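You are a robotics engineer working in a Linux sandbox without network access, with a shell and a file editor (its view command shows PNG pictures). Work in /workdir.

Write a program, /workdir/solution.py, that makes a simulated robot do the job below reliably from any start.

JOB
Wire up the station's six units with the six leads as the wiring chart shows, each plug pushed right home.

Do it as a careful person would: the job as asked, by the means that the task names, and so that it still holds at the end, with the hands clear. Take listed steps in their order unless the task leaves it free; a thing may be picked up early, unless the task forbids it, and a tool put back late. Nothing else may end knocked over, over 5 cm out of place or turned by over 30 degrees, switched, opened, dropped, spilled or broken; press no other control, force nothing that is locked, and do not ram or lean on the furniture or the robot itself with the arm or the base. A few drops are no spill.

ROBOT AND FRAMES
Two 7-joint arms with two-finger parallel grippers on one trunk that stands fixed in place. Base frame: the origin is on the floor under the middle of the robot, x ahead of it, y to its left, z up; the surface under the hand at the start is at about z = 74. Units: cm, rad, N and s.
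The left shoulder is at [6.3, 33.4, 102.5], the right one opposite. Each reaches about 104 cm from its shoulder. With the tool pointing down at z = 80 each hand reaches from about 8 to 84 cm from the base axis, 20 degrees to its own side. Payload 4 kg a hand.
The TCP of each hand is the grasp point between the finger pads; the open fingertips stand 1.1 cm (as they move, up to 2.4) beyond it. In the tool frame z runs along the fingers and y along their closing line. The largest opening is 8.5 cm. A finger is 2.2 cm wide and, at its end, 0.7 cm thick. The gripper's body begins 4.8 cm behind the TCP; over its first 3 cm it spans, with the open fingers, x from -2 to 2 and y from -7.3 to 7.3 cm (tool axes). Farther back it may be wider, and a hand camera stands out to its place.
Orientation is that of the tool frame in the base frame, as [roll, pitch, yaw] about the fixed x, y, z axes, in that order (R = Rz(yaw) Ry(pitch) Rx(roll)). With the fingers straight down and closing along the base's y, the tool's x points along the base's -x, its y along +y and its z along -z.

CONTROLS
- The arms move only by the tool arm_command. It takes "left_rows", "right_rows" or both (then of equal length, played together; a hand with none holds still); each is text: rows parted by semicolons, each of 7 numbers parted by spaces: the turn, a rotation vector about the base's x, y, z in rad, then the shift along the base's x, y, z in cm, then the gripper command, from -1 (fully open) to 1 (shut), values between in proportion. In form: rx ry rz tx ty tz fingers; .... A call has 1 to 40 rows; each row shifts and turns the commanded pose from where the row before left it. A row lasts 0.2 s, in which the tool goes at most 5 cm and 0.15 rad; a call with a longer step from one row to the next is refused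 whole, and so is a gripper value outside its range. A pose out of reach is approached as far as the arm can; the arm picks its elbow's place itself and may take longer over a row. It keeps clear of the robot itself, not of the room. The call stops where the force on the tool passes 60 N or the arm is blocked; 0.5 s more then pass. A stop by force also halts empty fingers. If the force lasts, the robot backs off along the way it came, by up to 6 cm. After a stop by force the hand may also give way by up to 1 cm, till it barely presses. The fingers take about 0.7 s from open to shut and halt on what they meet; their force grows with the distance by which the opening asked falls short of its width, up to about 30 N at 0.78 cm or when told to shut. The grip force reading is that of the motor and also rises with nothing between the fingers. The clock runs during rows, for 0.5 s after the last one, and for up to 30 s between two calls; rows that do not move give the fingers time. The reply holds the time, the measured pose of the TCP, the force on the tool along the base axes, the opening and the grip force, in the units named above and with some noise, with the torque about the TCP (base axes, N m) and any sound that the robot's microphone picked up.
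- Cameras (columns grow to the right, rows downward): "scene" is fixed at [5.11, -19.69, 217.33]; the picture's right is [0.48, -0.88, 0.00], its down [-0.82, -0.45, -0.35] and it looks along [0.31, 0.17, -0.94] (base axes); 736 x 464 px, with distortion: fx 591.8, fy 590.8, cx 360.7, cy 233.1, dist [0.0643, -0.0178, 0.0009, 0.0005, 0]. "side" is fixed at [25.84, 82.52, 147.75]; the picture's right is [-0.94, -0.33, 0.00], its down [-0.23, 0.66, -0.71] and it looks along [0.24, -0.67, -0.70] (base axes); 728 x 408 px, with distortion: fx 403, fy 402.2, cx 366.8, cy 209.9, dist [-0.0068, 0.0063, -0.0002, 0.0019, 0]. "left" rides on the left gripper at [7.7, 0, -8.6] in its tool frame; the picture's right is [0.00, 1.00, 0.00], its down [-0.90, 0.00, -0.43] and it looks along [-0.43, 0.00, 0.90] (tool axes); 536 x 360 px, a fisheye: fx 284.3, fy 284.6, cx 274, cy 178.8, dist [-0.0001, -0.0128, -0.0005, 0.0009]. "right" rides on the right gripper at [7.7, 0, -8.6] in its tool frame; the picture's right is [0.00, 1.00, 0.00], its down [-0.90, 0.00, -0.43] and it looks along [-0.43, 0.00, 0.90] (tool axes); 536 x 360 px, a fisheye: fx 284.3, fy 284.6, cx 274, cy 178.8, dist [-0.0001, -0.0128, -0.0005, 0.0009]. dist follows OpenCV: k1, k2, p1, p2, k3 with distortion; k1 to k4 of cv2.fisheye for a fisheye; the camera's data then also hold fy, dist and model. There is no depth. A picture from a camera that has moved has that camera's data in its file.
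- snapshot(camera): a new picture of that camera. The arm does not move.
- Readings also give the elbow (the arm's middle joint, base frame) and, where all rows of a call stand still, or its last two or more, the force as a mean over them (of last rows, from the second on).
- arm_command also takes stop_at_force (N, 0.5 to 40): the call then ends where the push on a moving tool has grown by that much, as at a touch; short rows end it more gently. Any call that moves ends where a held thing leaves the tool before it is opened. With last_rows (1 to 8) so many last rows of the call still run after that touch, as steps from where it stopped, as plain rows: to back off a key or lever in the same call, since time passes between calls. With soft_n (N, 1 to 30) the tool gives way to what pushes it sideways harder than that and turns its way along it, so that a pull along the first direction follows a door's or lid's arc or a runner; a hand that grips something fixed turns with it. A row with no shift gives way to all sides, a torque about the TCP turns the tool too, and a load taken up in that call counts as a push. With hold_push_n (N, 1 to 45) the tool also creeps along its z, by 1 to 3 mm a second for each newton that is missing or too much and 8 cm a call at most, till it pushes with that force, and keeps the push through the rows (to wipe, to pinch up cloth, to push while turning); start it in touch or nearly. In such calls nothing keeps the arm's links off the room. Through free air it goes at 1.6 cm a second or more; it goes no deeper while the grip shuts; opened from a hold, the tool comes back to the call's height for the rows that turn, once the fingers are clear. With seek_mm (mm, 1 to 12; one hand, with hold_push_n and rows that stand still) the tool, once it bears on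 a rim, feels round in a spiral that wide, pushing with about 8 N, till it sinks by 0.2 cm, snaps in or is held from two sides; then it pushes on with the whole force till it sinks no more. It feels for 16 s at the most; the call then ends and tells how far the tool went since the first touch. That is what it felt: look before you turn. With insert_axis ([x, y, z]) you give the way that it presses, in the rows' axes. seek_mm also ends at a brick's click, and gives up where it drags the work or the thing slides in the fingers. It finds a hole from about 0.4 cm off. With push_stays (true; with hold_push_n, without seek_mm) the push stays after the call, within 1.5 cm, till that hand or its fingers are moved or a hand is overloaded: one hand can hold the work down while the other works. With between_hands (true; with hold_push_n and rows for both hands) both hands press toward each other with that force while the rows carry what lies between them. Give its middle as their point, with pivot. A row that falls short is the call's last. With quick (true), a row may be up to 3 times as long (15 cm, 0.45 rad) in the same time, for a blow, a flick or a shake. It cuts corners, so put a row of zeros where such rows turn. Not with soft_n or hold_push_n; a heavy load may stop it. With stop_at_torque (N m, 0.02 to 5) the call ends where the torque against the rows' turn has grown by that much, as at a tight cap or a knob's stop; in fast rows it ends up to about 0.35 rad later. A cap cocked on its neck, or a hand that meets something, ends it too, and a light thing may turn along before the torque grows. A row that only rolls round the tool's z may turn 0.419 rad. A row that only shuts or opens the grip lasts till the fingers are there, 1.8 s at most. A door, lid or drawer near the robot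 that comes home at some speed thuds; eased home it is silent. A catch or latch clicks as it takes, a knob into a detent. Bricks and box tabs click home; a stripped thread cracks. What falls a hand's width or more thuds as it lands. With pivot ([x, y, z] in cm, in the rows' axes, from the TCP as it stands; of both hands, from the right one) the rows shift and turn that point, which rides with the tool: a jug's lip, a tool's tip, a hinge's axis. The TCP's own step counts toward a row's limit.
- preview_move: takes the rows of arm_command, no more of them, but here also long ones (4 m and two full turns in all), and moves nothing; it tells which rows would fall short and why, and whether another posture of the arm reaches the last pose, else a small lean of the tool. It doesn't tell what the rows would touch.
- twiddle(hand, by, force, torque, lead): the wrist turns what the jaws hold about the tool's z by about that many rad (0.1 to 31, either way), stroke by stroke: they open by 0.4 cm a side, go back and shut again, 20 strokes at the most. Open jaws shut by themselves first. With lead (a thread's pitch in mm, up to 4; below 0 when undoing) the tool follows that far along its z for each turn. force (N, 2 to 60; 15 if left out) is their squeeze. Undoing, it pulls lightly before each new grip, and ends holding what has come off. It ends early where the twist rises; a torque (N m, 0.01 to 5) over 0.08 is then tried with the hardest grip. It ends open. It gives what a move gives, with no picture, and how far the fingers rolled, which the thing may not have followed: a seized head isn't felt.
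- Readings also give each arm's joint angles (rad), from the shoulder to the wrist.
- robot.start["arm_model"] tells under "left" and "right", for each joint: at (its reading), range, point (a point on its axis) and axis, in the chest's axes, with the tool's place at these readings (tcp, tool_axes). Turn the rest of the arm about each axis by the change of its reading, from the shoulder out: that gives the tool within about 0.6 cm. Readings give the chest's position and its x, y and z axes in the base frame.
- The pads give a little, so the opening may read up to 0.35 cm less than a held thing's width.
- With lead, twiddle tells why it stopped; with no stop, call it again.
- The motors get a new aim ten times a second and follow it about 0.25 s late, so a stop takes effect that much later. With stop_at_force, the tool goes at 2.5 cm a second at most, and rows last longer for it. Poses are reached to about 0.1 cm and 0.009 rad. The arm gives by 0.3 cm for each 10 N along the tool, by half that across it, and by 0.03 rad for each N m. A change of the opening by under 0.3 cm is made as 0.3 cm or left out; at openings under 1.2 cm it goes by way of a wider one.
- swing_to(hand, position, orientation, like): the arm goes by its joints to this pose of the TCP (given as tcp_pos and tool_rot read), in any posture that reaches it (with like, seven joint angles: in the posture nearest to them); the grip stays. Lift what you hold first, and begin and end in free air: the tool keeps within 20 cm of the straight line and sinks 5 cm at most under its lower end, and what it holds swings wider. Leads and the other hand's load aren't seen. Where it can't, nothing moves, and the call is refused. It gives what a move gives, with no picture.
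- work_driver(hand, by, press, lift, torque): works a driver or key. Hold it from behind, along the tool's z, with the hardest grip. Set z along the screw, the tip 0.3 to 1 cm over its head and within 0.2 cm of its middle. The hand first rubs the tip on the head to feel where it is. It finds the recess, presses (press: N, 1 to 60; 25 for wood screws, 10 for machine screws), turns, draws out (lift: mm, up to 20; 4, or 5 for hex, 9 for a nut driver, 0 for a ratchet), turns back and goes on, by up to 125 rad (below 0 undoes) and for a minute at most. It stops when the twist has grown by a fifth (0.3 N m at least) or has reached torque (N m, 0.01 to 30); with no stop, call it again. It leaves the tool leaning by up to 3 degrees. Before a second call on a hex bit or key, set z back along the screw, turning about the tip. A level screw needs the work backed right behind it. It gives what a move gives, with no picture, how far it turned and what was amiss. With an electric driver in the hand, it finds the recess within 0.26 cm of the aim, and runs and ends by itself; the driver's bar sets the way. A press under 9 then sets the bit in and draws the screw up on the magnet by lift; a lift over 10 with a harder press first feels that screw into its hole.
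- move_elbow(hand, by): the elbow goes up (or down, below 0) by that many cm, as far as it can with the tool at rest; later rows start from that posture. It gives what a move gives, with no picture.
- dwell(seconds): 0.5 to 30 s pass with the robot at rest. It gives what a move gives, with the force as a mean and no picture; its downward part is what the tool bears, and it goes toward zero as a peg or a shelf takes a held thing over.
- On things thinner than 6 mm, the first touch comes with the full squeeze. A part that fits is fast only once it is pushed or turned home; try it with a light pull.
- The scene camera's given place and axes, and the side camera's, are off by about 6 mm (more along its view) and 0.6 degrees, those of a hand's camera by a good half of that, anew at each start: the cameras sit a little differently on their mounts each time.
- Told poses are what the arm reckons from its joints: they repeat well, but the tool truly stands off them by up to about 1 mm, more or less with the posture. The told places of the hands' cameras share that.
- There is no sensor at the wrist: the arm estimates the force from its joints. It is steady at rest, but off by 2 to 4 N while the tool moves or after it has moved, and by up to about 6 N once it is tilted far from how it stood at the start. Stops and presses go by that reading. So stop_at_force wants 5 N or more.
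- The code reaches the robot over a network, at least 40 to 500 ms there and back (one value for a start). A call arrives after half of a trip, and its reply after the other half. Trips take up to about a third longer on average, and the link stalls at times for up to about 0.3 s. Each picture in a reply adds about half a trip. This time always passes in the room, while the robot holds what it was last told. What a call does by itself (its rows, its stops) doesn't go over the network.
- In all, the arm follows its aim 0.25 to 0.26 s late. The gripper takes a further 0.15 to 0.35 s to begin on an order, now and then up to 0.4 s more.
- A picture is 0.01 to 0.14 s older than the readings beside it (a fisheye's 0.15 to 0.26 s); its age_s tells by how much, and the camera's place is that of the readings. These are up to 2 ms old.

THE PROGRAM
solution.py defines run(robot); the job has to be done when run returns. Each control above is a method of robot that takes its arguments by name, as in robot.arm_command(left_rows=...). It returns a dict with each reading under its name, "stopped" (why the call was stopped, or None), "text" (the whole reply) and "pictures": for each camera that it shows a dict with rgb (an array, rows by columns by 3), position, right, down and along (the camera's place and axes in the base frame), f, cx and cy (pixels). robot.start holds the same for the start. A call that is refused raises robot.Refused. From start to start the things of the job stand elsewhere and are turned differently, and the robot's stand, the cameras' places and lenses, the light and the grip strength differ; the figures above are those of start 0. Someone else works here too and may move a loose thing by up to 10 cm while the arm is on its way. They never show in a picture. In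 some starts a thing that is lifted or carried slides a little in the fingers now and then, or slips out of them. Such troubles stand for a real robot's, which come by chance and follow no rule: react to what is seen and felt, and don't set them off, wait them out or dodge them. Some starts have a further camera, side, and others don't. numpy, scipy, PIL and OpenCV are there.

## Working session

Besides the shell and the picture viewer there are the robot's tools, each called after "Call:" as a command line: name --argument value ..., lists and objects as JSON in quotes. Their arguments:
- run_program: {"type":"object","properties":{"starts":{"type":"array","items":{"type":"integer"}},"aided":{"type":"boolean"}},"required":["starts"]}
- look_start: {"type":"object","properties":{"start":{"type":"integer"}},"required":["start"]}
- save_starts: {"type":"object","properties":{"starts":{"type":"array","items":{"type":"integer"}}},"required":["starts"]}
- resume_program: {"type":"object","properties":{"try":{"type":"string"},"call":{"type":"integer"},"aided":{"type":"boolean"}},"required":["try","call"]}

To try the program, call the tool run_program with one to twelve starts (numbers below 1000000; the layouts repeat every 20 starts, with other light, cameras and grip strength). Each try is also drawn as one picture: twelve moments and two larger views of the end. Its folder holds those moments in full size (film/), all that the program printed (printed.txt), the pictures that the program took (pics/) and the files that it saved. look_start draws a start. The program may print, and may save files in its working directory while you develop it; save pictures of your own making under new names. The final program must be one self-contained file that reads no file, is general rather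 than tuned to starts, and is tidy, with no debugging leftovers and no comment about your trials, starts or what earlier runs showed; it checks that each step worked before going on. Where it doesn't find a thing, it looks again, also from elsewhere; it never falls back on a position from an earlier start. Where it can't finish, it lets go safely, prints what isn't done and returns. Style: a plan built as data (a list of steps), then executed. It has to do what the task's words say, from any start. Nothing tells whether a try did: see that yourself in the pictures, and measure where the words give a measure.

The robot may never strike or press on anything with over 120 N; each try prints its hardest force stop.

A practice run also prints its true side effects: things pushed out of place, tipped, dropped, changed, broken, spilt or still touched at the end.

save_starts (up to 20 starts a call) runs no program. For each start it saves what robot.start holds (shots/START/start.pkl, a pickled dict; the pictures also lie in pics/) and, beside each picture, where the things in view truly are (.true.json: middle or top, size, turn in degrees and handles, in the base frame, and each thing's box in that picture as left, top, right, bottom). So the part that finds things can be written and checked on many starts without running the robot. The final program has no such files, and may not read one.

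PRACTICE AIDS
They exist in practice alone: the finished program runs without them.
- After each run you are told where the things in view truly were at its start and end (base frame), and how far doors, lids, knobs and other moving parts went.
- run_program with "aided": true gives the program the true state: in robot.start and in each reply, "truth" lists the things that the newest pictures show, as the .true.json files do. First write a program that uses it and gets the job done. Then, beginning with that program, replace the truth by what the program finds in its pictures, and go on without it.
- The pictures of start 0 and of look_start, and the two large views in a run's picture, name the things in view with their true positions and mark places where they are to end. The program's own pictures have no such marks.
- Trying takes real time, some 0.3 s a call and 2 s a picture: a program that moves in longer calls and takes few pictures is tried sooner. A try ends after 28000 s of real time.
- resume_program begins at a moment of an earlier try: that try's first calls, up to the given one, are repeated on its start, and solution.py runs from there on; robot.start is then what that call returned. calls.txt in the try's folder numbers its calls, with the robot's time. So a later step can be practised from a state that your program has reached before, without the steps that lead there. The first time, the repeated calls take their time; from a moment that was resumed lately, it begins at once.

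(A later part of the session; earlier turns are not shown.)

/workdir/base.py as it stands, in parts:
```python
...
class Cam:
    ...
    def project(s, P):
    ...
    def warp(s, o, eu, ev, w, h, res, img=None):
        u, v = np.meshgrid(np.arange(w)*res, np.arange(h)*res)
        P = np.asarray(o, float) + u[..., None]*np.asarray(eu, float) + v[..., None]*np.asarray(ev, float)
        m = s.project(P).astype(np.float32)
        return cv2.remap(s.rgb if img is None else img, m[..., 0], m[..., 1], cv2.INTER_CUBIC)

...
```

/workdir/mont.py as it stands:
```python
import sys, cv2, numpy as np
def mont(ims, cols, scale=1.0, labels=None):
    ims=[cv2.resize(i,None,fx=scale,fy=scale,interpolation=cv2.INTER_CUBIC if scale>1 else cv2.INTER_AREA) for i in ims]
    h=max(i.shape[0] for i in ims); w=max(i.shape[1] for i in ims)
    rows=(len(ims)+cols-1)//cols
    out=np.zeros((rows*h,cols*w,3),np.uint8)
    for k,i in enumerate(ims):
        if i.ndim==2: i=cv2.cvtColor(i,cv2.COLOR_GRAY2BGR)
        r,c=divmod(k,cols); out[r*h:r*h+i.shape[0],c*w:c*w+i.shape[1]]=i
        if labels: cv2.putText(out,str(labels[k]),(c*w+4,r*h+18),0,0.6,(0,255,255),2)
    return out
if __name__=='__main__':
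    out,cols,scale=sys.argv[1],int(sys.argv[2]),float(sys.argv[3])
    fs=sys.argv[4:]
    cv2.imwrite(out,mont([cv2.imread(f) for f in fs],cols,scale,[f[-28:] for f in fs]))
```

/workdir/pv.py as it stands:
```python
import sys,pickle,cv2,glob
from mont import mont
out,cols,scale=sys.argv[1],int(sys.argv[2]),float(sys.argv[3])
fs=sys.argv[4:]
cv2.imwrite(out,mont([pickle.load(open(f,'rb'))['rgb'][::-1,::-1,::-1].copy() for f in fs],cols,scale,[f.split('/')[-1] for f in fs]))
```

Call:
run_program --starts '[0]' --aided true

```text
start 0: the program ran to its end; ended at 73 s after 77 calls; force stops 0; side effects: none; picture: runs/003_start0/film.png
truly, at the start (base frame, cm): yellow lead middle [51.6, 29.4, 74.5]; yellow plug middle [55.4, 45.3, 74.7], turned -8.0 degrees; yellow plug middle [50.6, 13.1, 74.7], turned 172.0 degrees; white lead middle [48.4, 14.3, 74.3]; white plug middle [47.9, 30.5, 74.8], turned 6.0 degrees; white plug middle [51.9, -1.7, 74.7], turned -173.0 degrees; red lead middle [44.7, 35.8, 74.2]; red plug middle [38.6, 50.4, 74.6], turned 23.0 degrees; red plug middle [51.2, 21.0, 74.6], turned -157.0 degrees; green lead middle [46.8, -26.3, 74.2]; green plug middle [44.0, -10.6, 74.5], turned 10.0 degrees; green plug middle [49.4, -42.1, 74.5], turned -170.0 degrees; orange lead middle [40.0, -19.9, 74.2]; orange plug middle [38.4, -4.0, 74.6], turned 6.0 degrees; orange plug middle [41.6, -35.8, 74.6], turned -174.0 degrees; black lead middle [39.3, -17.7, 74.3]
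truly, at the end (base frame, cm): yellow lead middle [51.6, 29.4, 74.5]; yellow plug middle [55.4, 45.3, 74.7], turned -8.0 degrees; yellow plug middle [50.6, 13.1, 74.7], turned 172.0 degrees; white lead middle [48.4, 14.3, 74.3]; white plug middle [47.9, 30.5, 74.8], turned 6.0 degrees; white plug middle [51.9, -1.7, 74.7], turned -173.0 degrees; red lead middle [44.7, 35.8, 74.2]; red plug middle [38.6, 50.4, 74.6], turned 23.0 degrees; red plug middle [51.2, 21.0, 74.6], turned -157.0 degrees; green lead middle [46.7, -26.3, 74.2]; green plug middle [44.0, -10.6, 74.5], turned 10.0 degrees; green plug middle [49.3, -42.1, 74.5], turned -170.0 degrees; orange lead middle [43.5, -19.1, 75.5]; orange plug middle [38.5, -4.4, 74.6], turned 4.0 degrees; orange plug middle [55.3, -26.5, 78.1], turned -89.0 degrees; black lead middle [39.3, -17.7, 74.3]
[41.57, -35.14, 76.7] rot [3.141, 0.199, 1.674] F [-0.7, -1.8, 2.7] T [0.45, -0.06, 0.11] w 2.59 gf 0.0 stop None []
shut t=53.4 pos [41.57, -35.14, 76.7] rot [3.141, 0.199, 1.674] F [-1.0, -1.5, 2.9] T [0.41, -0.08, 0.14] w 1.19 gf 30.0 stop None []
up t=55.9 pos [41.49, -35.13, 82.73] rot [-3.136, 0.203, 1.676] F [0.6, -1.3, -0.8] T [0.19, 0.2, -0.11] w 1.19 gf 30.0 stop None []
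[{'name': 'orange plug', 'centre': [38.6, -4.3, 74.6], 'size': [1.2, 1.2, 5.0], 'yaw': 5.0, 'tilt': 90, 'foot_top_z': [73.9, 75.3]}, {'name': 'orange plug', 'centre': [41.6, -35.7, 80.6], 'size': [1.2, 1.2, 5.0], 'yaw': -174.0, 'tilt': 90, 'foot_top_z': [80.0, 81.3]}]
before t=60.5 pos [53.43, -26.66, 80.12] rot [-3.142, 0.199, -3.141] F [-0.8, 0.1, 0.3] T [-0.01, -0.08, -0.1] w 1.19 gf 29.4 stop None [] [ 53.31626146 -26.65        80.13969938]
[{'name': 'orange plug', 'centre': [38.5, -4.4, 74.6], 'size': [1.2, 1.2, 5.0], 'yaw': 4.0, 'tilt': 90, 'foot_top_z': [74.0, 75.2]}, {'name': 'orange plug', 'centre': [54.0, -26.7, 78.0], 'size': [1.2, 1.2, 5.0], 'yaw': -90.0, 'tilt': 90, 'foot_top_z': [77.4, 78.6]}]
STOPPED stopped in row 2 (right hand): it sank and bears again, or is held from two sides; the commanded pose is now the measured one
t=66.1 pos [55.05, -26.48, 80.32] rot [3.14, 0.103, -3.133] F [-0.4, -0.2, -1.4] T [-0.1, 0.09, -0.06] w 1.19 gf 30.2 stop stopped in row 2 (right hand): it sank and bears again, or is held from two sides; the commanded pose is now the measured one ['the right tool went since the first touch: [1.05, -0.03, 0.05]', 'heard: snap', 'stopped in row 2 (right hand): it sank and bears again, or is held from two sides; the commanded pose is now the measured one']
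in t=67.1 pos [55.05, -26.48, 80.32] rot [3.138, 0.103, -3.133] F [0.3, 0.4, -1.4] T [-0.13, 0.07, -0.04] w 1.19 gf 29.8 stop None []
[{'name': 'orange plug', 'centre': [38.5, -4.4, 74.6], 'size': [1.2, 1.2, 5.0], 'yaw': 4.0, 'tilt': 90, 'foot_top_z': [74.0, 75.2]}, {'name': 'orange plug', 'centre': [55.3, -26.5, 78.1], 'size': [1.2, 1.2, 5.0], 'yaw': -89.0, 'tilt': 88, 'foot_top_z': [77.4, 78.7]}]
open t=68.7 pos [55.05, -26.49, 80.33] rot [3.138, 0.103, -3.133] F [0.2, 0.3, -0.6] T [-0.08, 0.08, -0.04] w 2.35 gf 0.0 stop None []
[{'name': 'orange plug', 'centre': [38.5, -4.4, 74.6], 'size': [1.2, 1.2, 5.0], 'yaw': 4.0, 'tilt': 90, 'foot_top_z': [74.0, 75.2]}, {'name': 'orange plug', 'centre': [55.3, -26.5, 78.1], 'size': [1.2, 1.2, 5.0], 'yaw': -89.0, 'tilt': 89, 'foot_top_z': [77.4, 78.7]}]
```

```bash
cd /workdir; d=$(ls -d runs/* | tail -1); cat $d/printed.txt | cut -c1-420; ls $d
```

```text
t=5.9 pos [45.03, -52.09, 77.23] rot [-3.14, 0.0, -3.138] F [-0.9, 0.1, 2.2] T [0.06, -0.08, 0.04] w 1.40 gf 0.0 stop None []
STOPPED stopped in row 13 (right hand): the force on the tool changed by as much as was asked; the commanded pose now lies on the row's line, as far along as the tool got
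touch t=9.0 pos [45.08, -51.96, 76.43] rot [-3.141, 0.0, -3.138] F [-0.3, -0.3, 2.9] T [0.14, -0.02, -0.04] w 1.40 gf 0.1 stop stopped in row 13 (right hand): the force on the tool changed by as much as was asked; the commanded pose now lies on the row's line, as far along as the tool got ["stopped in row 13 (right hand): the force on the tool changed by as much as was asked; the commanded pose now lies on the row's 
t=10.0 pos [45.09, -51.98, 76.43] rot [-3.14, 0.0, -3.138] F [-0.2, -0.6, 2.2] T [0.14, -0.03, -0.03] w 1.40 gf 0.0 stop None []
{'name': 'green plug', 'centre': [49.4, -42.1, 74.5], 'size': [1.7, 1.1, 4.9], 'yaw': -170.0, 'tilt': 90, 'foot_top_z': [74.0, 75.1]}
down t=21.6 pos [49.31, -41.47, 76.76] rot [-3.14, 0.201, 1.737] F [-1.2, -1.7, 2.0] T [0.2, -0.05, -0.06] w 3.08 gf 0.1 stop None []
shut t=22.9 pos [49.31, -41.48, 76.76] rot [-3.14, 0.201, 1.737] F [-1.1, -1.6, 2.0] T [0.19, -0.05, -0.05] w 1.67 gf 30.3 stop None []
STOPPED stopped in row 1 (right hand): the held thing left the tool; the commanded pose is now the measured one
up t=24.6 pos [49.25, -41.51, 82.76] rot [3.138, 0.203, 1.747] F [0.9, 0.5, 0.2] T [-0.15, 0.2, -0.12] w 0.00 gf 23.8 stop stopped in row 1 (right hand): the held thing left the tool; the commanded pose is now the measured one ['stopped in row 1 (right hand): the held thing left the tool; the commanded pose is now the measured one']
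[{'name': 'green plug', 'centre': [44.0, -10.6, 74.5], 'size': [1.7, 1.1, 4.9], 'yaw': 10.0, 'tilt': 90, 'foot_top_z': [74.0, 75.1]}, {'name': 'green plug', 'centre': [49.3, -42.1, 74.5], 'size': [1.7, 1.1, 4.9], 'yaw': -170.0, 'tilt': 90, 'foot_top_z': [74.0, 75.1]}]
before t=29.1 pos [53.35, -22.45, 80.17] rot [-3.14, 0.199, 3.141] F [-1.7, -0.8, 0.0] T [0.08, -0.22, -0.11] w 0.00 gf 23.8 stop None [] [ 53.30612596 -22.5         80.18969938]
[{'name': 'green plug', 'centre': [44.0, -10.6, 74.5], 'size': [1.7, 1.1, 4.9], 'yaw': 10.0, 'tilt': 90, 'foot_top_z': [74.0, 75.1]}, {'name': 'green plug', 'centre': [49.3, -42.1, 74.5], 'size': [1.7, 1.1, 4.9], 'yaw': -170.0, 'tilt': 90, 'foot_top_z': [74.0, 75.1]}]
0.3 t=30.9 pos [54.01, -22.56, 80.2] rot [-3.14, 0.197, 3.14] F [-1.2, -0.8, -1.3] T [0.02, -0.2, -0.05] w 0.00 gf 23.5 stop None []
0 t=31.9 pos [54.27, -22.46, 80.16] rot [3.14, 0.206, 3.14] F [-1.9, -1.3, -0.8] T [0.18, -0.33, -0.04] w 0.00 gf 23.6 stop None []
-0.2 t=32.8 pos [54.55, -22.51, 80.22] rot [-3.14, 0.199, 3.142] F [-1.3, -0.5, -1.1] T [-0.12, -0.16, -0.05] w 0.00 gf 23.5 stop None []
-0.4 t=33.6 pos [54.66, -22.47, 80.11] rot [-3.14, 0.199, 3.142] F [-1.2, -1.3, -0.4] T [0.07, -0.17, 0.12] w 0.00 gf 23.0 stop None []
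-0.6 t=34.6 pos [54.9, -22.5, 80.3] rot [-3.14, 0.199, 3.142] F [-0.9, -1.1, -1.5] T [0.13, -0.08, -0.02] w 0.00 gf 23.3 stop None []
-0.8 t=35.6 pos [55.1, -22.52, 80.1] rot [3.131, 0.203, 3.138] F [-0.2, -0.8, -0.1] T [0.14, 0.06, -0.07] w 0.00 gf 23.9 stop None []
-1 t=36.6 pos [55.27, -22.44, 80.2] rot [-3.14, 0.197, -3.133] F [-2.3, -0.7, 0.9] T [0.1, -0.04, -0.05] w 0.00 gf 23.8 stop None []
-1.2 t=37.5 pos [55.29, -22.45, 80.19] rot [3.141, 0.192, -3.14] F [-6.1, -0.3, 1.9] T [0.09, -0.09, 0.05] w 0.00 gf 23.3 stop None []
-1.4 t=38.7 pos [55.29, -22.45, 80.14] rot [-3.136, 0.188, -3.142] F [-13.9, 0.6, 3.6] T [0.05, 0.03, 0.02] w 0.00 gf 23.6 stop None []
in t=39.7 pos [55.29, -22.45, 80.14] rot [-3.136, 0.188, -3.142] F [-13.7, 0.6, 3.5] T [0.09, 0.02, 0.03] w 0.00 gf 23.4 stop None []
[{'name': 'green plug', 'centre': [44.0, -10.6, 74.5], 'size': [1.7, 1.1, 4.9], 'yaw': 10.0, 'tilt': 90, 'foot_top_z': [74.0, 75.1]}, {'name': 'green plug', 'centre': [49.3, -42.1, 74.5], 'size': [1.7, 1.1, 4.9], 'yaw': -170.0, 'tilt': 90, 'foot_top_z': [74.0, 75.1]}]
open t=42.0 pos [55.25, -22.54, 80.12] rot [-3.136, 0.185, 3.142] F [-1.8, -2.2, 0.8] T [0.15, 0.17, -0.07] w 2.89 gf 0.0 stop None []
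[{'name': 'green plug', 'centre': [44.0, -10.6, 74.5], 'size': [1.7, 1.1, 4.9], 'yaw': 10.0, 'tilt': 90, 'foot_top_z': [74.0, 75.1]}, {'name': 'green plug', 'centre': [49.3, -42.1, 74.5], 'size': [1.7, 1.1, 4.9], 'yaw': -170.0, 'tilt': 90, 'foot_top_z': [74.0, 75.1]}]
{'name': 'orange plug', 'centre': [41.6, -35.8, 74.6], 'size': [1.2, 1.2, 5.0], 'yaw': -174.0, 'tilt': 90, 'foot_top_z': [74.0, 75.2]}
down t=52.0 pos [41.57, -35.14, 76.7] rot [3.141, 0.199, 1.674] F [-0.7, -1.8, 2.7] T [0.45, -0.06, 0.11] w 2.59 gf 0.0 stop None []
shut t=53.4 pos [41.57, -35.14, 76.7] rot [3.141, 0.199, 1.674] F [-1.0, -1.5, 2.9] T [0.41, -0.08, 0.14] w 1.19 gf 30.0 stop None []
up t=55.9 pos [41.49, -35.13, 82.73] rot [-3.136, 0.203, 1.676] F [0.6, -1.3, -0.8] T [0.19, 0.2, -0.11] w 1.19 gf 30.0 stop None []
[{'name': 'orange plug', 'centre': [38.6, -4.3, 74.6], 'size': [1.2, 1.2, 5.0], 'yaw': 5.0, 'tilt': 90, 'foot_top_z': [73.9, 75.3]}, {'name': 'orange plug', 'centre': [41.6, -35.7, 80.6], 'size': [1.2, 1.2, 5.0], 'yaw': -174.0, 'tilt': 90, 'foot_top_z': [80.0, 81.3]}]
before t=60.5 pos [53.43, -26.66, 80.12] rot [-3.142, 0.199, -3.141] F [-0.8, 0.1, 0.3] T [-0.01, -0.08, -0.1] w 1.19 gf 29.4 stop None [] [ 53.31626146 -26.65        80.13969938]
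[{'name': 'orange plug', 'centre': [38.5, -4.4, 74.6], 'size': [1.2, 1.2, 5.0], 'yaw': 4.0, 'tilt': 90, 'foot_top_z': [74.0, 75.2]}, {'name': 'orange plug', 'centre': [54.0, -26.7, 78.0], 'size': [1.2, 1.2, 5.0], 'yaw': -90.0, 'tilt': 90, 'foot_top_z': [77.4, 78.6]}]
STOPPED stopped in row 2 (right hand): it sank and bears again, or is held from two sides; the commanded pose is now the measured one
t=66.1 pos [55.05, -26.48, 80.32] rot [3.14, 0.103, -3.133] F [-0.4, -0.2, -1.4] T [-0.1, 0.09, -0.06] w 1.19 gf 30.2 stop stopped in row 2 (right hand): it sank and bears again, or is held from two sides; the commanded pose is now the measured one ['the right tool went since the first touch: [1.05, -0.03, 0.05]', 'heard: snap', 'stopped in row 2 (right hand): it sank and bears again, or is held from two sides; the c
in t=67.1 pos [55.05, -26.48, 80.32] rot [3.138, 0.103, -3.133] F [0.3, 0.4, -1.4] T [-0.13, 0.07, -0.04] w 1.19 gf 29.8 stop None []
[{'name': 'orange plug', 'centre': [38.5, -4.4, 74.6], 'size': [1.2, 1.2, 5.0], 'yaw': 4.0, 'tilt': 90, 'foot_top_z': [74.0, 75.2]}, {'name': 'orange plug', 'centre': [55.3, -26.5, 78.1], 'size': [1.2, 1.2, 5.0], 'yaw': -89.0, 'tilt': 88, 'foot_top_z': [77.4, 78.7]}]
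open t=68.7 pos [55.05, -26.49, 80.33] rot [3.138, 0.103, -3.133] F [0.2, 0.3, -0.6] T [-0.08, 0.08, -0.04] w 2.35 gf 0.0 stop None []
[{'name': 'orange plug', 'centre': [38.5, -4.4, 74.6], 'size': [1.2, 1.2, 5.0], 'yaw': 4.0, 'tilt': 90, 'foot_top_z': [74.0, 75.2]}, {'name': 'orange plug', 'centre': [55.3, -26.5, 78.1], 'size': [1.2, 1.2, 5.0], 'yaw': -89.0, 'tilt': 89, 'foot_top_z': [77.4, 78.7]}]
calls.txt
film
film.png
p000_right_over.pkl
p001_right_down.pkl
p002_right_shut.pkl
p003_right_up.pkl
p004_right_before.pkl
p005_left_before.pkl
p006_right_in.pkl
p007_left_in.pkl
p008_right_after.pkl
p009_left_after.pkl
p010_right_over.pkl
p011_right_down.pkl
p012_right_shut.pkl
p013_right_up.pkl
p014_right_before.pkl
p015_left_before.pkl
p016_right_in.pkl
p017_left_in.pkl
p018_right_after.pkl
p019_left_after.pkl
p020_right_end.pkl
pics
printed.txt
solution.py
```

```bash
cd /workdir; d=runs/003_start0; python3 pv.py v/a.png 3 1.1 $d/p00[123]*.pkl $d/p01[24-9]*.pkl $d/p020*.pkl; cat $d/calls.txt | sed -n 1,24p | cut -c1-200
```

```text
1 4.2 s arm_command
2 5.9 s arm_command
3 9.0 s arm_command
4 10.0 s arm_command
5 11.0 s arm_command
6 14.3 s arm_command
7 14.4 s snapshot
8 17.2 s arm_command
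9 18.2 s arm_command
10 18.3 s snapshot
11 19.3 s arm_command
12 20.6 s arm_command
13 21.6 s arm_command
14 21.7 s snapshot
15 22.9 s arm_command
16 23.0 s snapshot
17 24.2 s arm_command
18 24.6 s arm_command
19 24.7 s snapshot
20 24.9 s snapshot
21 28.1 s arm_command
22 29.1 s arm_command
23 29.2 s snapshot
24 29.3 s snapshot
```

View /workdir/v/a.png

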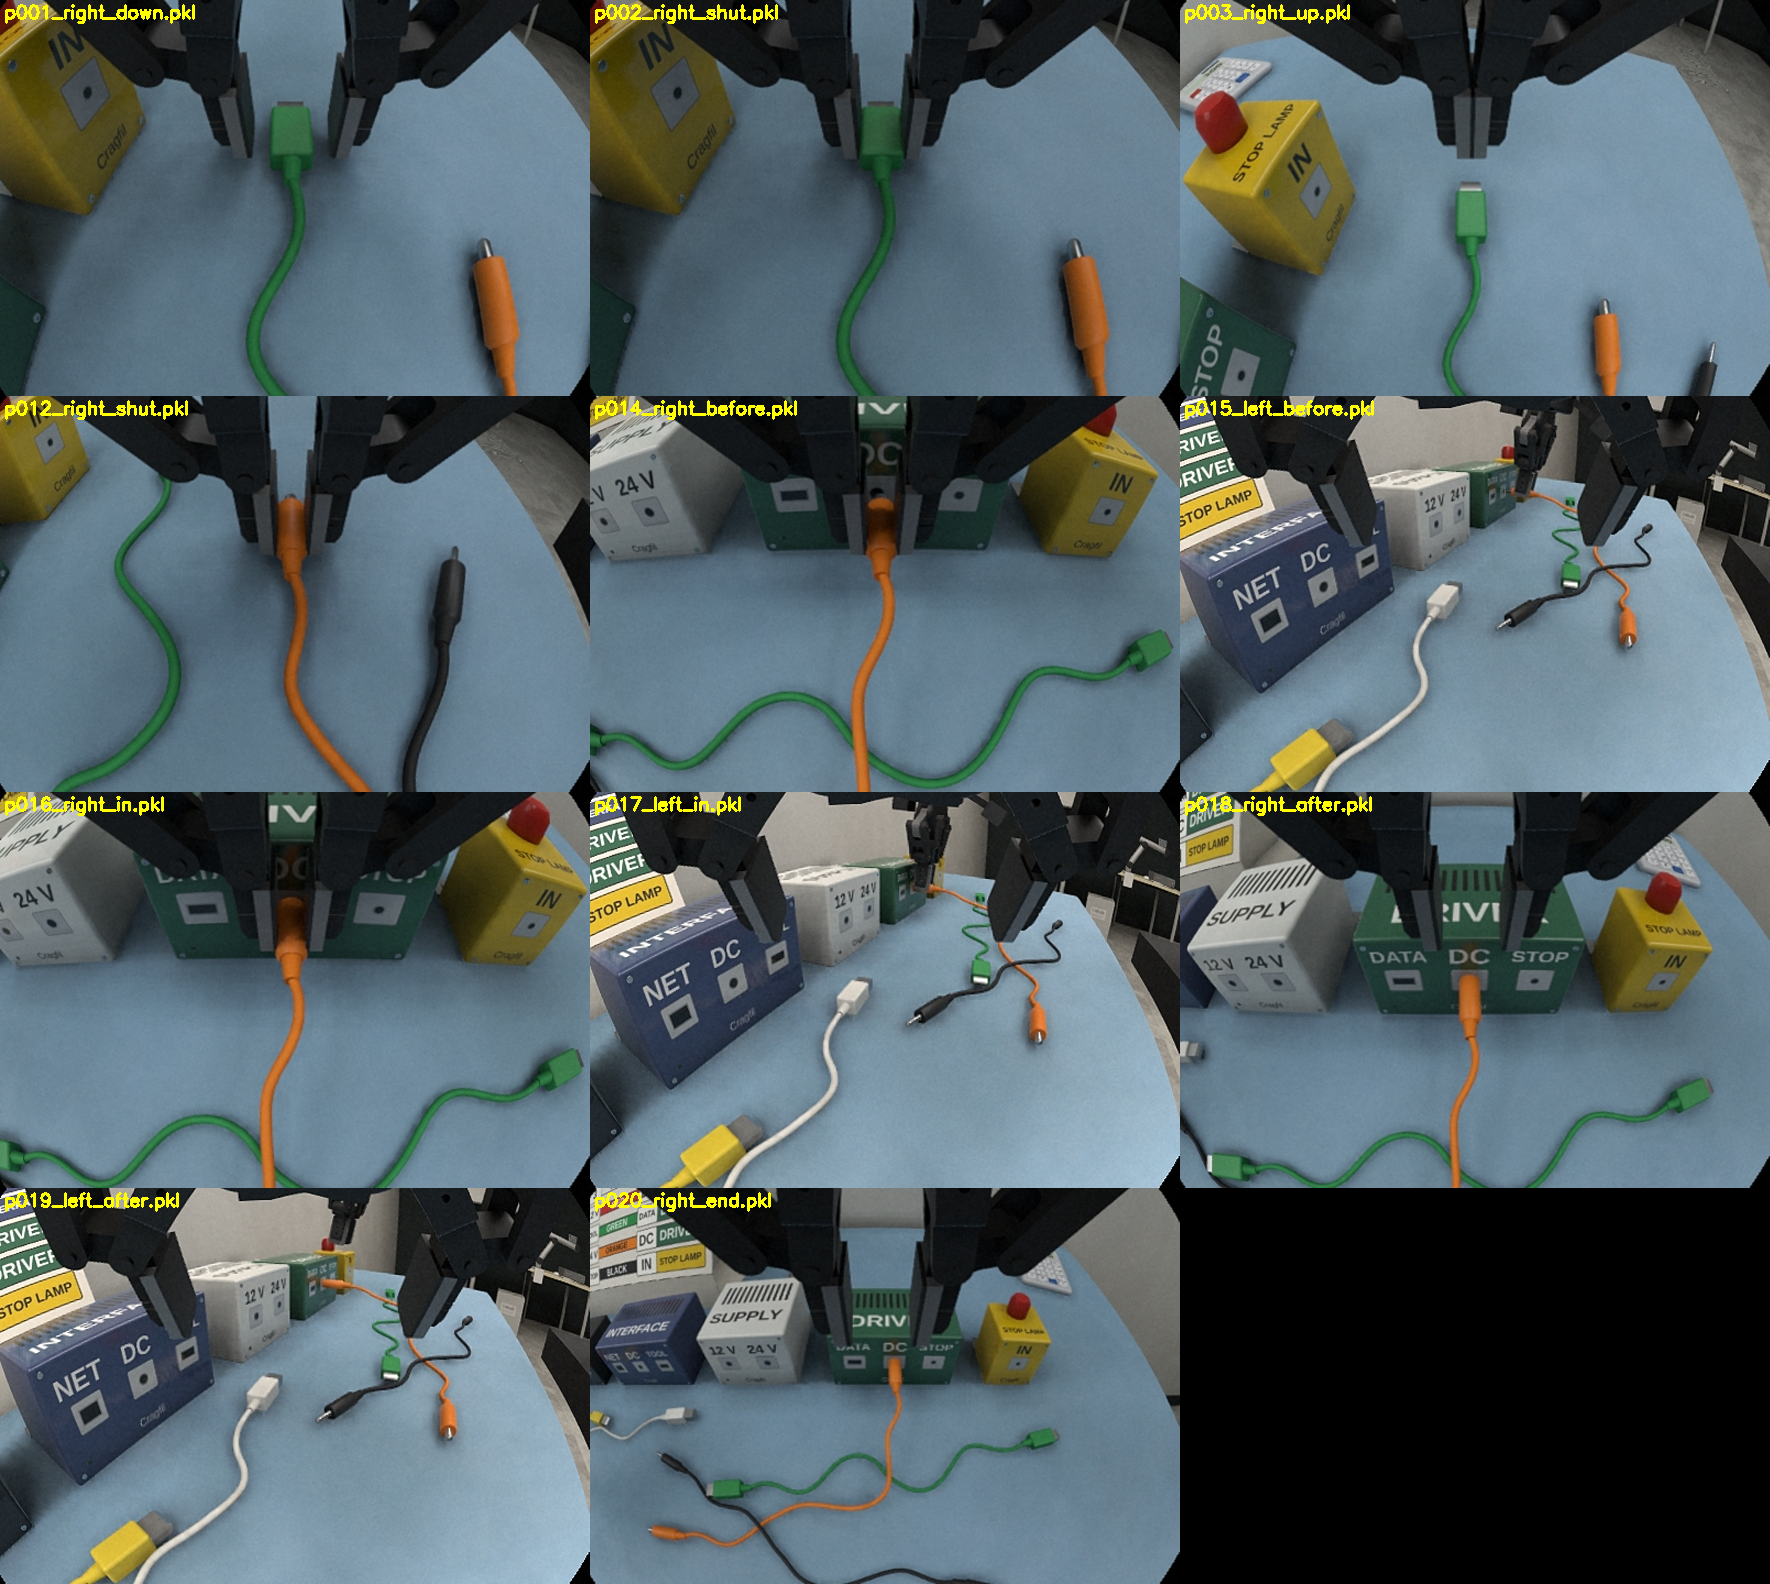

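```bash
cd /workdir; cat > t3.py <<'E'
from base import *
import json
np.set_printoptions(precision=2,suppress=True,linewidth=200)
D={}
for s in range(20):
    st=pickle.load(open(f'shots/{s}/start.pkl','rb'))
    for h in ['left','right']:
        c=Cam(st['pictures'][h]); im=c.rgb.astype(float)
        m=(im[...,2]>im[...,0]*1.08)&(im[...,1]>im[...,0])&(im[...,1]>70)&(im[...,2]>im[...,1]*1.0)
        tab=np.median(im[m],0)
        row=[]
        for t in json.load(open(f'shots/{s}/pics/000_{h}.true.json'))['things']:
            if 'plug' in t['name'] and 'box' in t:
                p=np.array(t['centre']); p[2]=t['foot_top_z'][1]-.1
                if np.linalg.norm(p[:2]-c.pos[:2])>28: continue
                u,v=np.round(c.project(p)).astype(int)
                if 5<u<530 and 5<v<215:
                    col=np.median(im[v-1:v+2,u-1:u+2].reshape(-1,3),0)
                    D.setdefault(t['name'],[]).append(col/tab)
        top=c.rgb[:200].reshape(-1,3)
        print(s,h,tab,tab/tab[1], 'noise %.1f'%np.std((im-cv2.GaussianBlur(im,(0,0),1.5))[cv2.erode(m.astype(np.uint8),np.ones((9,9)))>0]), [ (k,st['pictures'][h][k]) for k in ('f','cx','cy')] if s<3 else '')
for k,v in D.items():
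    v=np.array(v); print(k,len(v),np.percentile(v,10,0),np.median(v,0),np.percentile(v,90,0))
E
python3 t3.py
```

```text
0 left [142. 169. 186.] [0.84 1.   1.1 ] noise 2.0 [('f', 284.3), ('cx', 274.0), ('cy', 178.8)]
0 right [112. 139. 157.] [0.81 1.   1.13] noise 1.5 [('f', 284.3), ('cx', 274.0), ('cy', 178.8)]
1 left [129. 144. 153.] [0.9  1.   1.06] noise 1.1 [('f', 284.3), ('cx', 274.0), ('cy', 178.8)]
1 right [138. 162. 174.] [0.85 1.   1.07] noise 2.4 [('f', 284.3), ('cx', 274.0), ('cy', 178.8)]
2 left [131. 160. 185.] [0.82 1.   1.16] noise 1.8 [('f', 284.3), ('cx', 274.0), ('cy', 178.8)]
2 right [120. 149. 175.] [0.81 1.   1.17] noise 2.2 [('f', 284.3), ('cx', 274.0), ('cy', 178.8)]
3 left [152. 180. 206.] [0.84 1.   1.14] noise 1.7 
3 right [142. 169. 186.] [0.84 1.   1.1 ] noise 1.1 
4 left [132. 156. 177.] [0.85 1.   1.13] noise 1.0 
4 right [118. 147. 170.] [0.8  1.   1.16] noise 2.4 
5 left [131. 158. 177.] [0.83 1.   1.12] noise 1.4 
5 right [130. 151. 162.] [0.86 1.   1.07] noise 1.8 
6 left [169. 204. 222.] [0.83 1.   1.09] noise 1.7 
6 right [151. 182. 202.] [0.83 1.   1.11] noise 2.2 
7 left [114. 136. 146.] [0.84 1.   1.07] noise 1.6 
7 right [122. 161. 184.] [0.76 1.   1.14] noise 4.4 
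8 left [146. 183. 209.] [0.8  1.   1.14] noise 2.6 
8 right [158. 195. 225.] [0.81 1.   1.15] noise 2.2 
9 left [147. 183. 211.] [0.8  1.   1.15] noise 3.3 
9 right [129. 158. 182.] [0.82 1.   1.15] noise 2.5 
10 left [139. 160. 171.] [0.87 1.   1.07] noise 1.7 
10 right [140. 165. 175.] [0.85 1.   1.06] noise 1.7 
11 left [144. 180. 202.] [0.8  1.   1.12] noise 2.0 
11 right [133. 165. 183.] [0.81 1.   1.11] noise 2.1 
12 left [130. 160. 183.] [0.81 1.   1.14] noise 1.9 
12 right [142. 173. 200.] [0.82 1.   1.16] noise 1.9 
13 left [145. 180. 210.] [0.81 1.   1.17] noise 2.4 
13 right [119. 150. 176.] [0.79 1.   1.17] noise 2.0 
14 left [115. 148. 171.] [0.78 1.   1.16] noise 2.6 
14 right [110. 139. 153.] [0.79 1.   1.1 ] noise 1.4 
15 left [124. 161. 191.] [0.77 1.   1.19] noise 3.4 
15 right [112. 141. 159.] [0.79 1.   1.13] noise 1.3 
16 left [132. 152. 168.] [0.87 1.   1.11] noise 1.7 
16 right [132. 147. 155.] [0.9  1.   1.05] noise 1.2 
17 left [129. 157. 171.] [0.82 1.   1.09] noise 1.5 
17 right [133. 159. 173.] [0.84 1.   1.09] noise 0.8 
18 left [133. 155. 163.] [0.86 1.   1.05] noise 1.7 
18 right [139. 167. 181.] [0.83 1.   1.08] noise 1.2 
19 left [160. 186. 199.] [0.86 1.   1.07] noise 2.7 
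19 right [149. 175. 189.] [0.85 1.   1.08] noise 1.2 
yellow plug 33 [1.5  1.11 0.36] [1.66 1.22 0.42] [1.73 1.28 0.62]
white plug 44 [1.57 1.29 1.13] [1.72 1.41 1.22] [1.87 1.5  1.3 ]
red plug 51 [1.01 0.36 0.3 ] [1.32 0.43 0.36] [1.49 0.64 0.6 ]
green plug 24 [0.43 0.86 0.44] [0.48 0.91 0.48] [0.6  0.98 0.56]
orange plug 32 [1.12 0.69 0.3 ] [1.69 0.81 0.35] [1.84 0.87 0.45]
```

```bash
cd /workdir; cat > t4.py <<'E'
from base import *
from mont import mont
from scipy.optimize import minimize
import json
TB=np.array([.82,1,1.12])
def balance(rgb):
    im=rgb.astype(np.float32)
    m=(im[...,2]>im[...,0]*1.1)&(im[...,1]>im[...,0]*1.05)&(im[...,1]>60)&(im[...,2]>im[...,1]*1.0)&(im[...,2]<im[...,1]*1.3)
    return im/np.median(im[m],0)*TB
U=[(32.5,39.5,8.5,6,(.95,.95,.95)),(15.5,28.5,7.5,7,(.35,.35,.37)),(-2.5,11.5,8,8,(.4,.45,.8)),(-16.5,-6.5,8,10,(1.3,1.3,1.28)),(-33.5,-20.5,7.5,8,(.3,.65,.45)),(-43.5,-37.5,7.5,6,(1.3,1.1,.35))]
def feat(c):
    c=np.asarray(c); s=c.sum(-1)+.15
    return np.stack([(c[...,0]-c[...,2])/s*8,(c[...,1]-(c[...,0]+c[...,2])/2)/s*12,np.log(s)*1.5],-1)
pts=[];cols=[]
for y0,y1,h,d,c in U:
    for y in np.linspace(y0+.4,y1-.4,7):
        for x in np.linspace(.4,d-.6,4): pts.append((x,y,74+h)); cols.append(feat(c))
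        for z in [.5,1.5,h-.6]: pts.append((0,y,74+z)); cols.append(feat(np.array(c)*.7))
        for x in [-.5,-1.5]: pts.append((x,y,74)); cols.append(feat(TB*.85))
pts=np.array(pts);cols=np.array(cols)
def score(cams,H):
    H=np.atleast_2d(H); c,s=np.cos(H[:,2:3]),np.sin(H[:,2:3])
    P=np.stack([H[:,:1]+c*pts[:,0]-s*pts[:,1],H[:,1:2]+s*pts[:,0]+c*pts[:,1],np.broadcast_to(pts[:,2],(len(H),len(pts)))],-1)
    t=0
    for cam,F in cams:
        uv=cam.project(P).astype(np.float32)
        v=cv2.remap(F,uv[...,0],uv[...,1],cv2.INTER_LINEAR,borderValue=(9,9,9))
        t=t+np.exp(-((v-cols)**2).sum(-1)/1.0).mean(-1)
    return t
ims=[];res={}
for s in range(20):
    st=pickle.load(open(f'shots/{s}/start.pkl','rb'))
    cams=[(Cam(st['pictures'][h]),feat(balance(st['pictures'][h]['rgb'])).astype(np.float32)) for h in ['left','right']]
    H=np.array([(x,y,a) for x in np.arange(44,82,1.5) for y in np.arange(-24,16,1.5) for a in (-.1,0,.1)])
    sc=score(cams,H); b=H[sc.argmax()]
    r=minimize(lambda p:-score(cams,p*[1,1,.03])[0],b/[1,1,.03],method='Nelder-Mead',options=dict(initial_simplex=b/[1,1,.03]+np.vstack([np.zeros(3),np.eye(3)])))
    b=r.x*[1,1,.03]; res[s]=b
    P={}
    for h in ['left','right','scene','side']:
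        for t in json.load(open(f'shots/{s}/pics/000_{h}.true.json'))['things']:
            if 'plug' in t['name']: P[tuple(t['centre'])]=t['name'][:3]
    d=sorted((round(b[0]-p[0]-b[2]*(p[1]-b[1]),1),n,round(p[1]-b[1])) for p,n in P.items())
    print(s,b.round(3),round(-r.fun,2),' '.join('%s:%.1f@%d'%(n,x,y) for x,n,y in d))
    if s in (1,3,6,11,13,15,18,12):
        a=cams[0][0].warp([b[0]+12,b[1]+50,74],[0,-1,0],[-1,0,0],480,450,.1); c=cams[1][0].warp([b[0]+12,b[1]+2,74],[0,-1,0],[-1,0,0],550,450,.1)
        im=np.hstack([a,c])[...,::-1].copy()
        for y0,y1,*_ in U: cv2.line(im,(int((50-y0)*10),120),(int((50-y1)*10),120),(255,0,255),1)
        ims.append(im)
pickle.dump(res,open('rows.pkl','wb'))
cv2.imwrite('v/a.png',mont(ims,2,.9))
E
python3 t4.py
```

```text
0 [5.7267e+01 2.2800e-01 3.0000e-03] 1.21 yel:1.7@45 whi:5.4@-2 red:6.0@21 yel:6.6@13 gre:8.0@-42 whi:9.3@30 gre:13.3@-11 ora:15.8@-36 red:18.5@50 ora:18.9@-4
1 [ 6.6872e+01 -9.5080e+00 -1.0000e-03] 1.23 yel:-0.8@45 yel:2.4@12 gre:5.3@-5 gre:8.9@-36 ora:16.2@-26 whi:19.2@32 whi:21.2@0 red:21.7@10 red:23.9@42 ora:26.0@4
2 [ 5.7277e+01  3.7600e-01 -5.0000e-03] 1.15 gre:5.6@-4 yel:10.9@0 yel:12.2@31 gre:13.1@-35 whi:13.7@7 whi:16.4@39 ora:17.7@-2 ora:22.5@-34 red:22.5@34 red:24.5@2
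3 [7.2353e+01 4.8900e-01 3.0000e-03] 1.24 yel:3.6@38 ora:3.7@-18 ora:6.9@-50 gre:7.9@-38 yel:11.8@6 gre:12.6@-7 whi:18.6@32 red:21.8@42 whi:26.2@0 red:26.7@11
4 [ 5.7113e+01 -1.3825e+01 -5.0000e-03] 1.16 yel:7.7@34 gre:8.3@-37 yel:9.6@2 gre:10.9@-5 whi:16.8@1 ora:18.9@-29 red:20.0@-7 whi:21.6@32 red:23.1@25 ora:24.1@2
5 [ 5.7227e+01 -9.4320e+00 -1.0000e-02] 1.26 gre:3.5@-7 gre:7.4@-39 ora:7.7@-8 yel:9.5@27 red:16.3@14 yel:16.7@-5 ora:17.8@-38 red:18.0@46 whi:19.6@7 whi:25.3@39
6 [ 5.2282e+01 -1.9419e+01 -9.0000e-03] 1.06 yel:3.7@7 gre:4.7@-44 ora:6.9@-3 yel:7.1@39 gre:10.4@-13 whi:17.6@38 ora:18.6@-33 red:22.0@16 whi:22.0@6 red:22.4@48
7 [ 5.1952e+01  8.5300e-01 -1.0000e-03] 1.22 yel:-5.5@46 ora:4.2@-17 gre:4.7@-4 yel:5.4@15 ora:12.0@-48 red:12.4@-5 gre:12.7@-35 whi:15.5@36 red:23.2@25 whi:27.1@8
8 [ 6.16e+01  5.36e-01 -3.00e-03] 1.21 yel:4.2@10 gre:5.7@3 gre:6.6@-29 yel:11.2@42 red:16.0@45 ora:16.1@-41 ora:17.5@-9 whi:19.3@2 whi:20.3@35 red:25.4@14
9 [ 6.7405e+01 -1.4625e+01 -3.0000e-03] 1.26 gre:5.2@-42 yel:7.1@39 yel:9.2@6 gre:10.4@-11 ora:14.5@-38 whi:15.1@9 ora:18.3@-7 whi:21.6@40 red:21.7@-4 red:22.3@28
10 [ 6.1995e+01 -9.4030e+00 -1.0000e-02] 1.24 yel:0.0@44 whi:3.5@36 gre:3.8@-47 gre:4.6@-15 yel:5.0@12 whi:9.6@4 ora:20.8@-10 ora:21.4@-42 red:25.1@34 red:26.7@2
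11 [ 7.1813e+01 -1.4600e+01  1.1000e-02] 1.06 whi:4.8@28 gre:6.8@0 gre:7.8@-32 yel:7.9@40 yel:8.8@8 ora:14.4@-11 whi:15.1@-3 red:22.1@41 ora:25.0@-41 red:26.2@9
12 [ 6.7075e+01 -1.4104e+01  5.0000e-03] 1.17 ora:3.3@-45 gre:3.6@-4 yel:3.6@33 ora:4.8@-13 whi:7.4@25 yel:7.6@1 gre:7.7@-35 whi:12.9@-6 red:20.6@36 red:20.9@4
13 [7.1527e+01 4.3200e-01 8.0000e-03] 1.15 yel:0.2@47 gre:5.9@-3 yel:9.1@16 ora:9.9@-41 gre:11.6@-34 whi:11.9@0 ora:13.4@-10 whi:15.4@33 red:19.6@48 red:24.4@16
14 [ 5.6889e+01  7.6700e-01 -4.0000e-03] 1.09 gre:4.9@-38 gre:7.4@-6 yel:10.9@41 yel:12.6@9 ora:13.4@-3 whi:17.6@6 whi:19.7@38 ora:19.8@-35 red:24.4@40 red:25.3@8
15 [ 6.7631e+01  7.4600e-01 -3.0000e-03] 1.13 yel:1.7@32 yel:4.4@-1 gre:13.6@-38 gre:13.9@-6 whi:14.8@34 whi:15.0@2 ora:18.2@-44 ora:18.5@-12 red:22.7@42 red:24.3@10
16 [ 6.1674e+01 -4.4280e+00 -6.0000e-03] 1.26 gre:3.8@-42 ora:7.7@-38 yel:7.9@7 gre:8.1@-11 whi:9.7@-1 yel:13.7@39 ora:13.8@-6 whi:20.1@29 red:22.1@41 red:24.3@9
17 [ 6.1566e+01 -3.7680e+00  5.0000e-03] 1.22 whi:1.5@19 yel:2.4@43 gre:4.2@-41 gre:4.4@-9 whi:6.7@51 yel:11.9@11 ora:20.2@-28 red:20.7@45 red:22.9@13 ora:25.8@4
18 [6.7242e+01 5.2100e-01 1.0000e-03] 1.17 ora:4.6@-14 gre:4.7@4 whi:5.0@16 whi:7.6@48 yel:8.2@31 gre:11.5@-27 yel:12.1@-2 ora:13.8@-44 red:25.4@28 red:26.7@-4
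19 [71.265 -4.768  0.   ] 1.14 yel:-2.4@45 gre:2.9@-1 yel:9.3@14 gre:10.0@-32 ora:17.0@-40 whi:17.2@-3 whi:17.7@30 ora:22.0@-9 red:23.2@41 red:26.6@9
```

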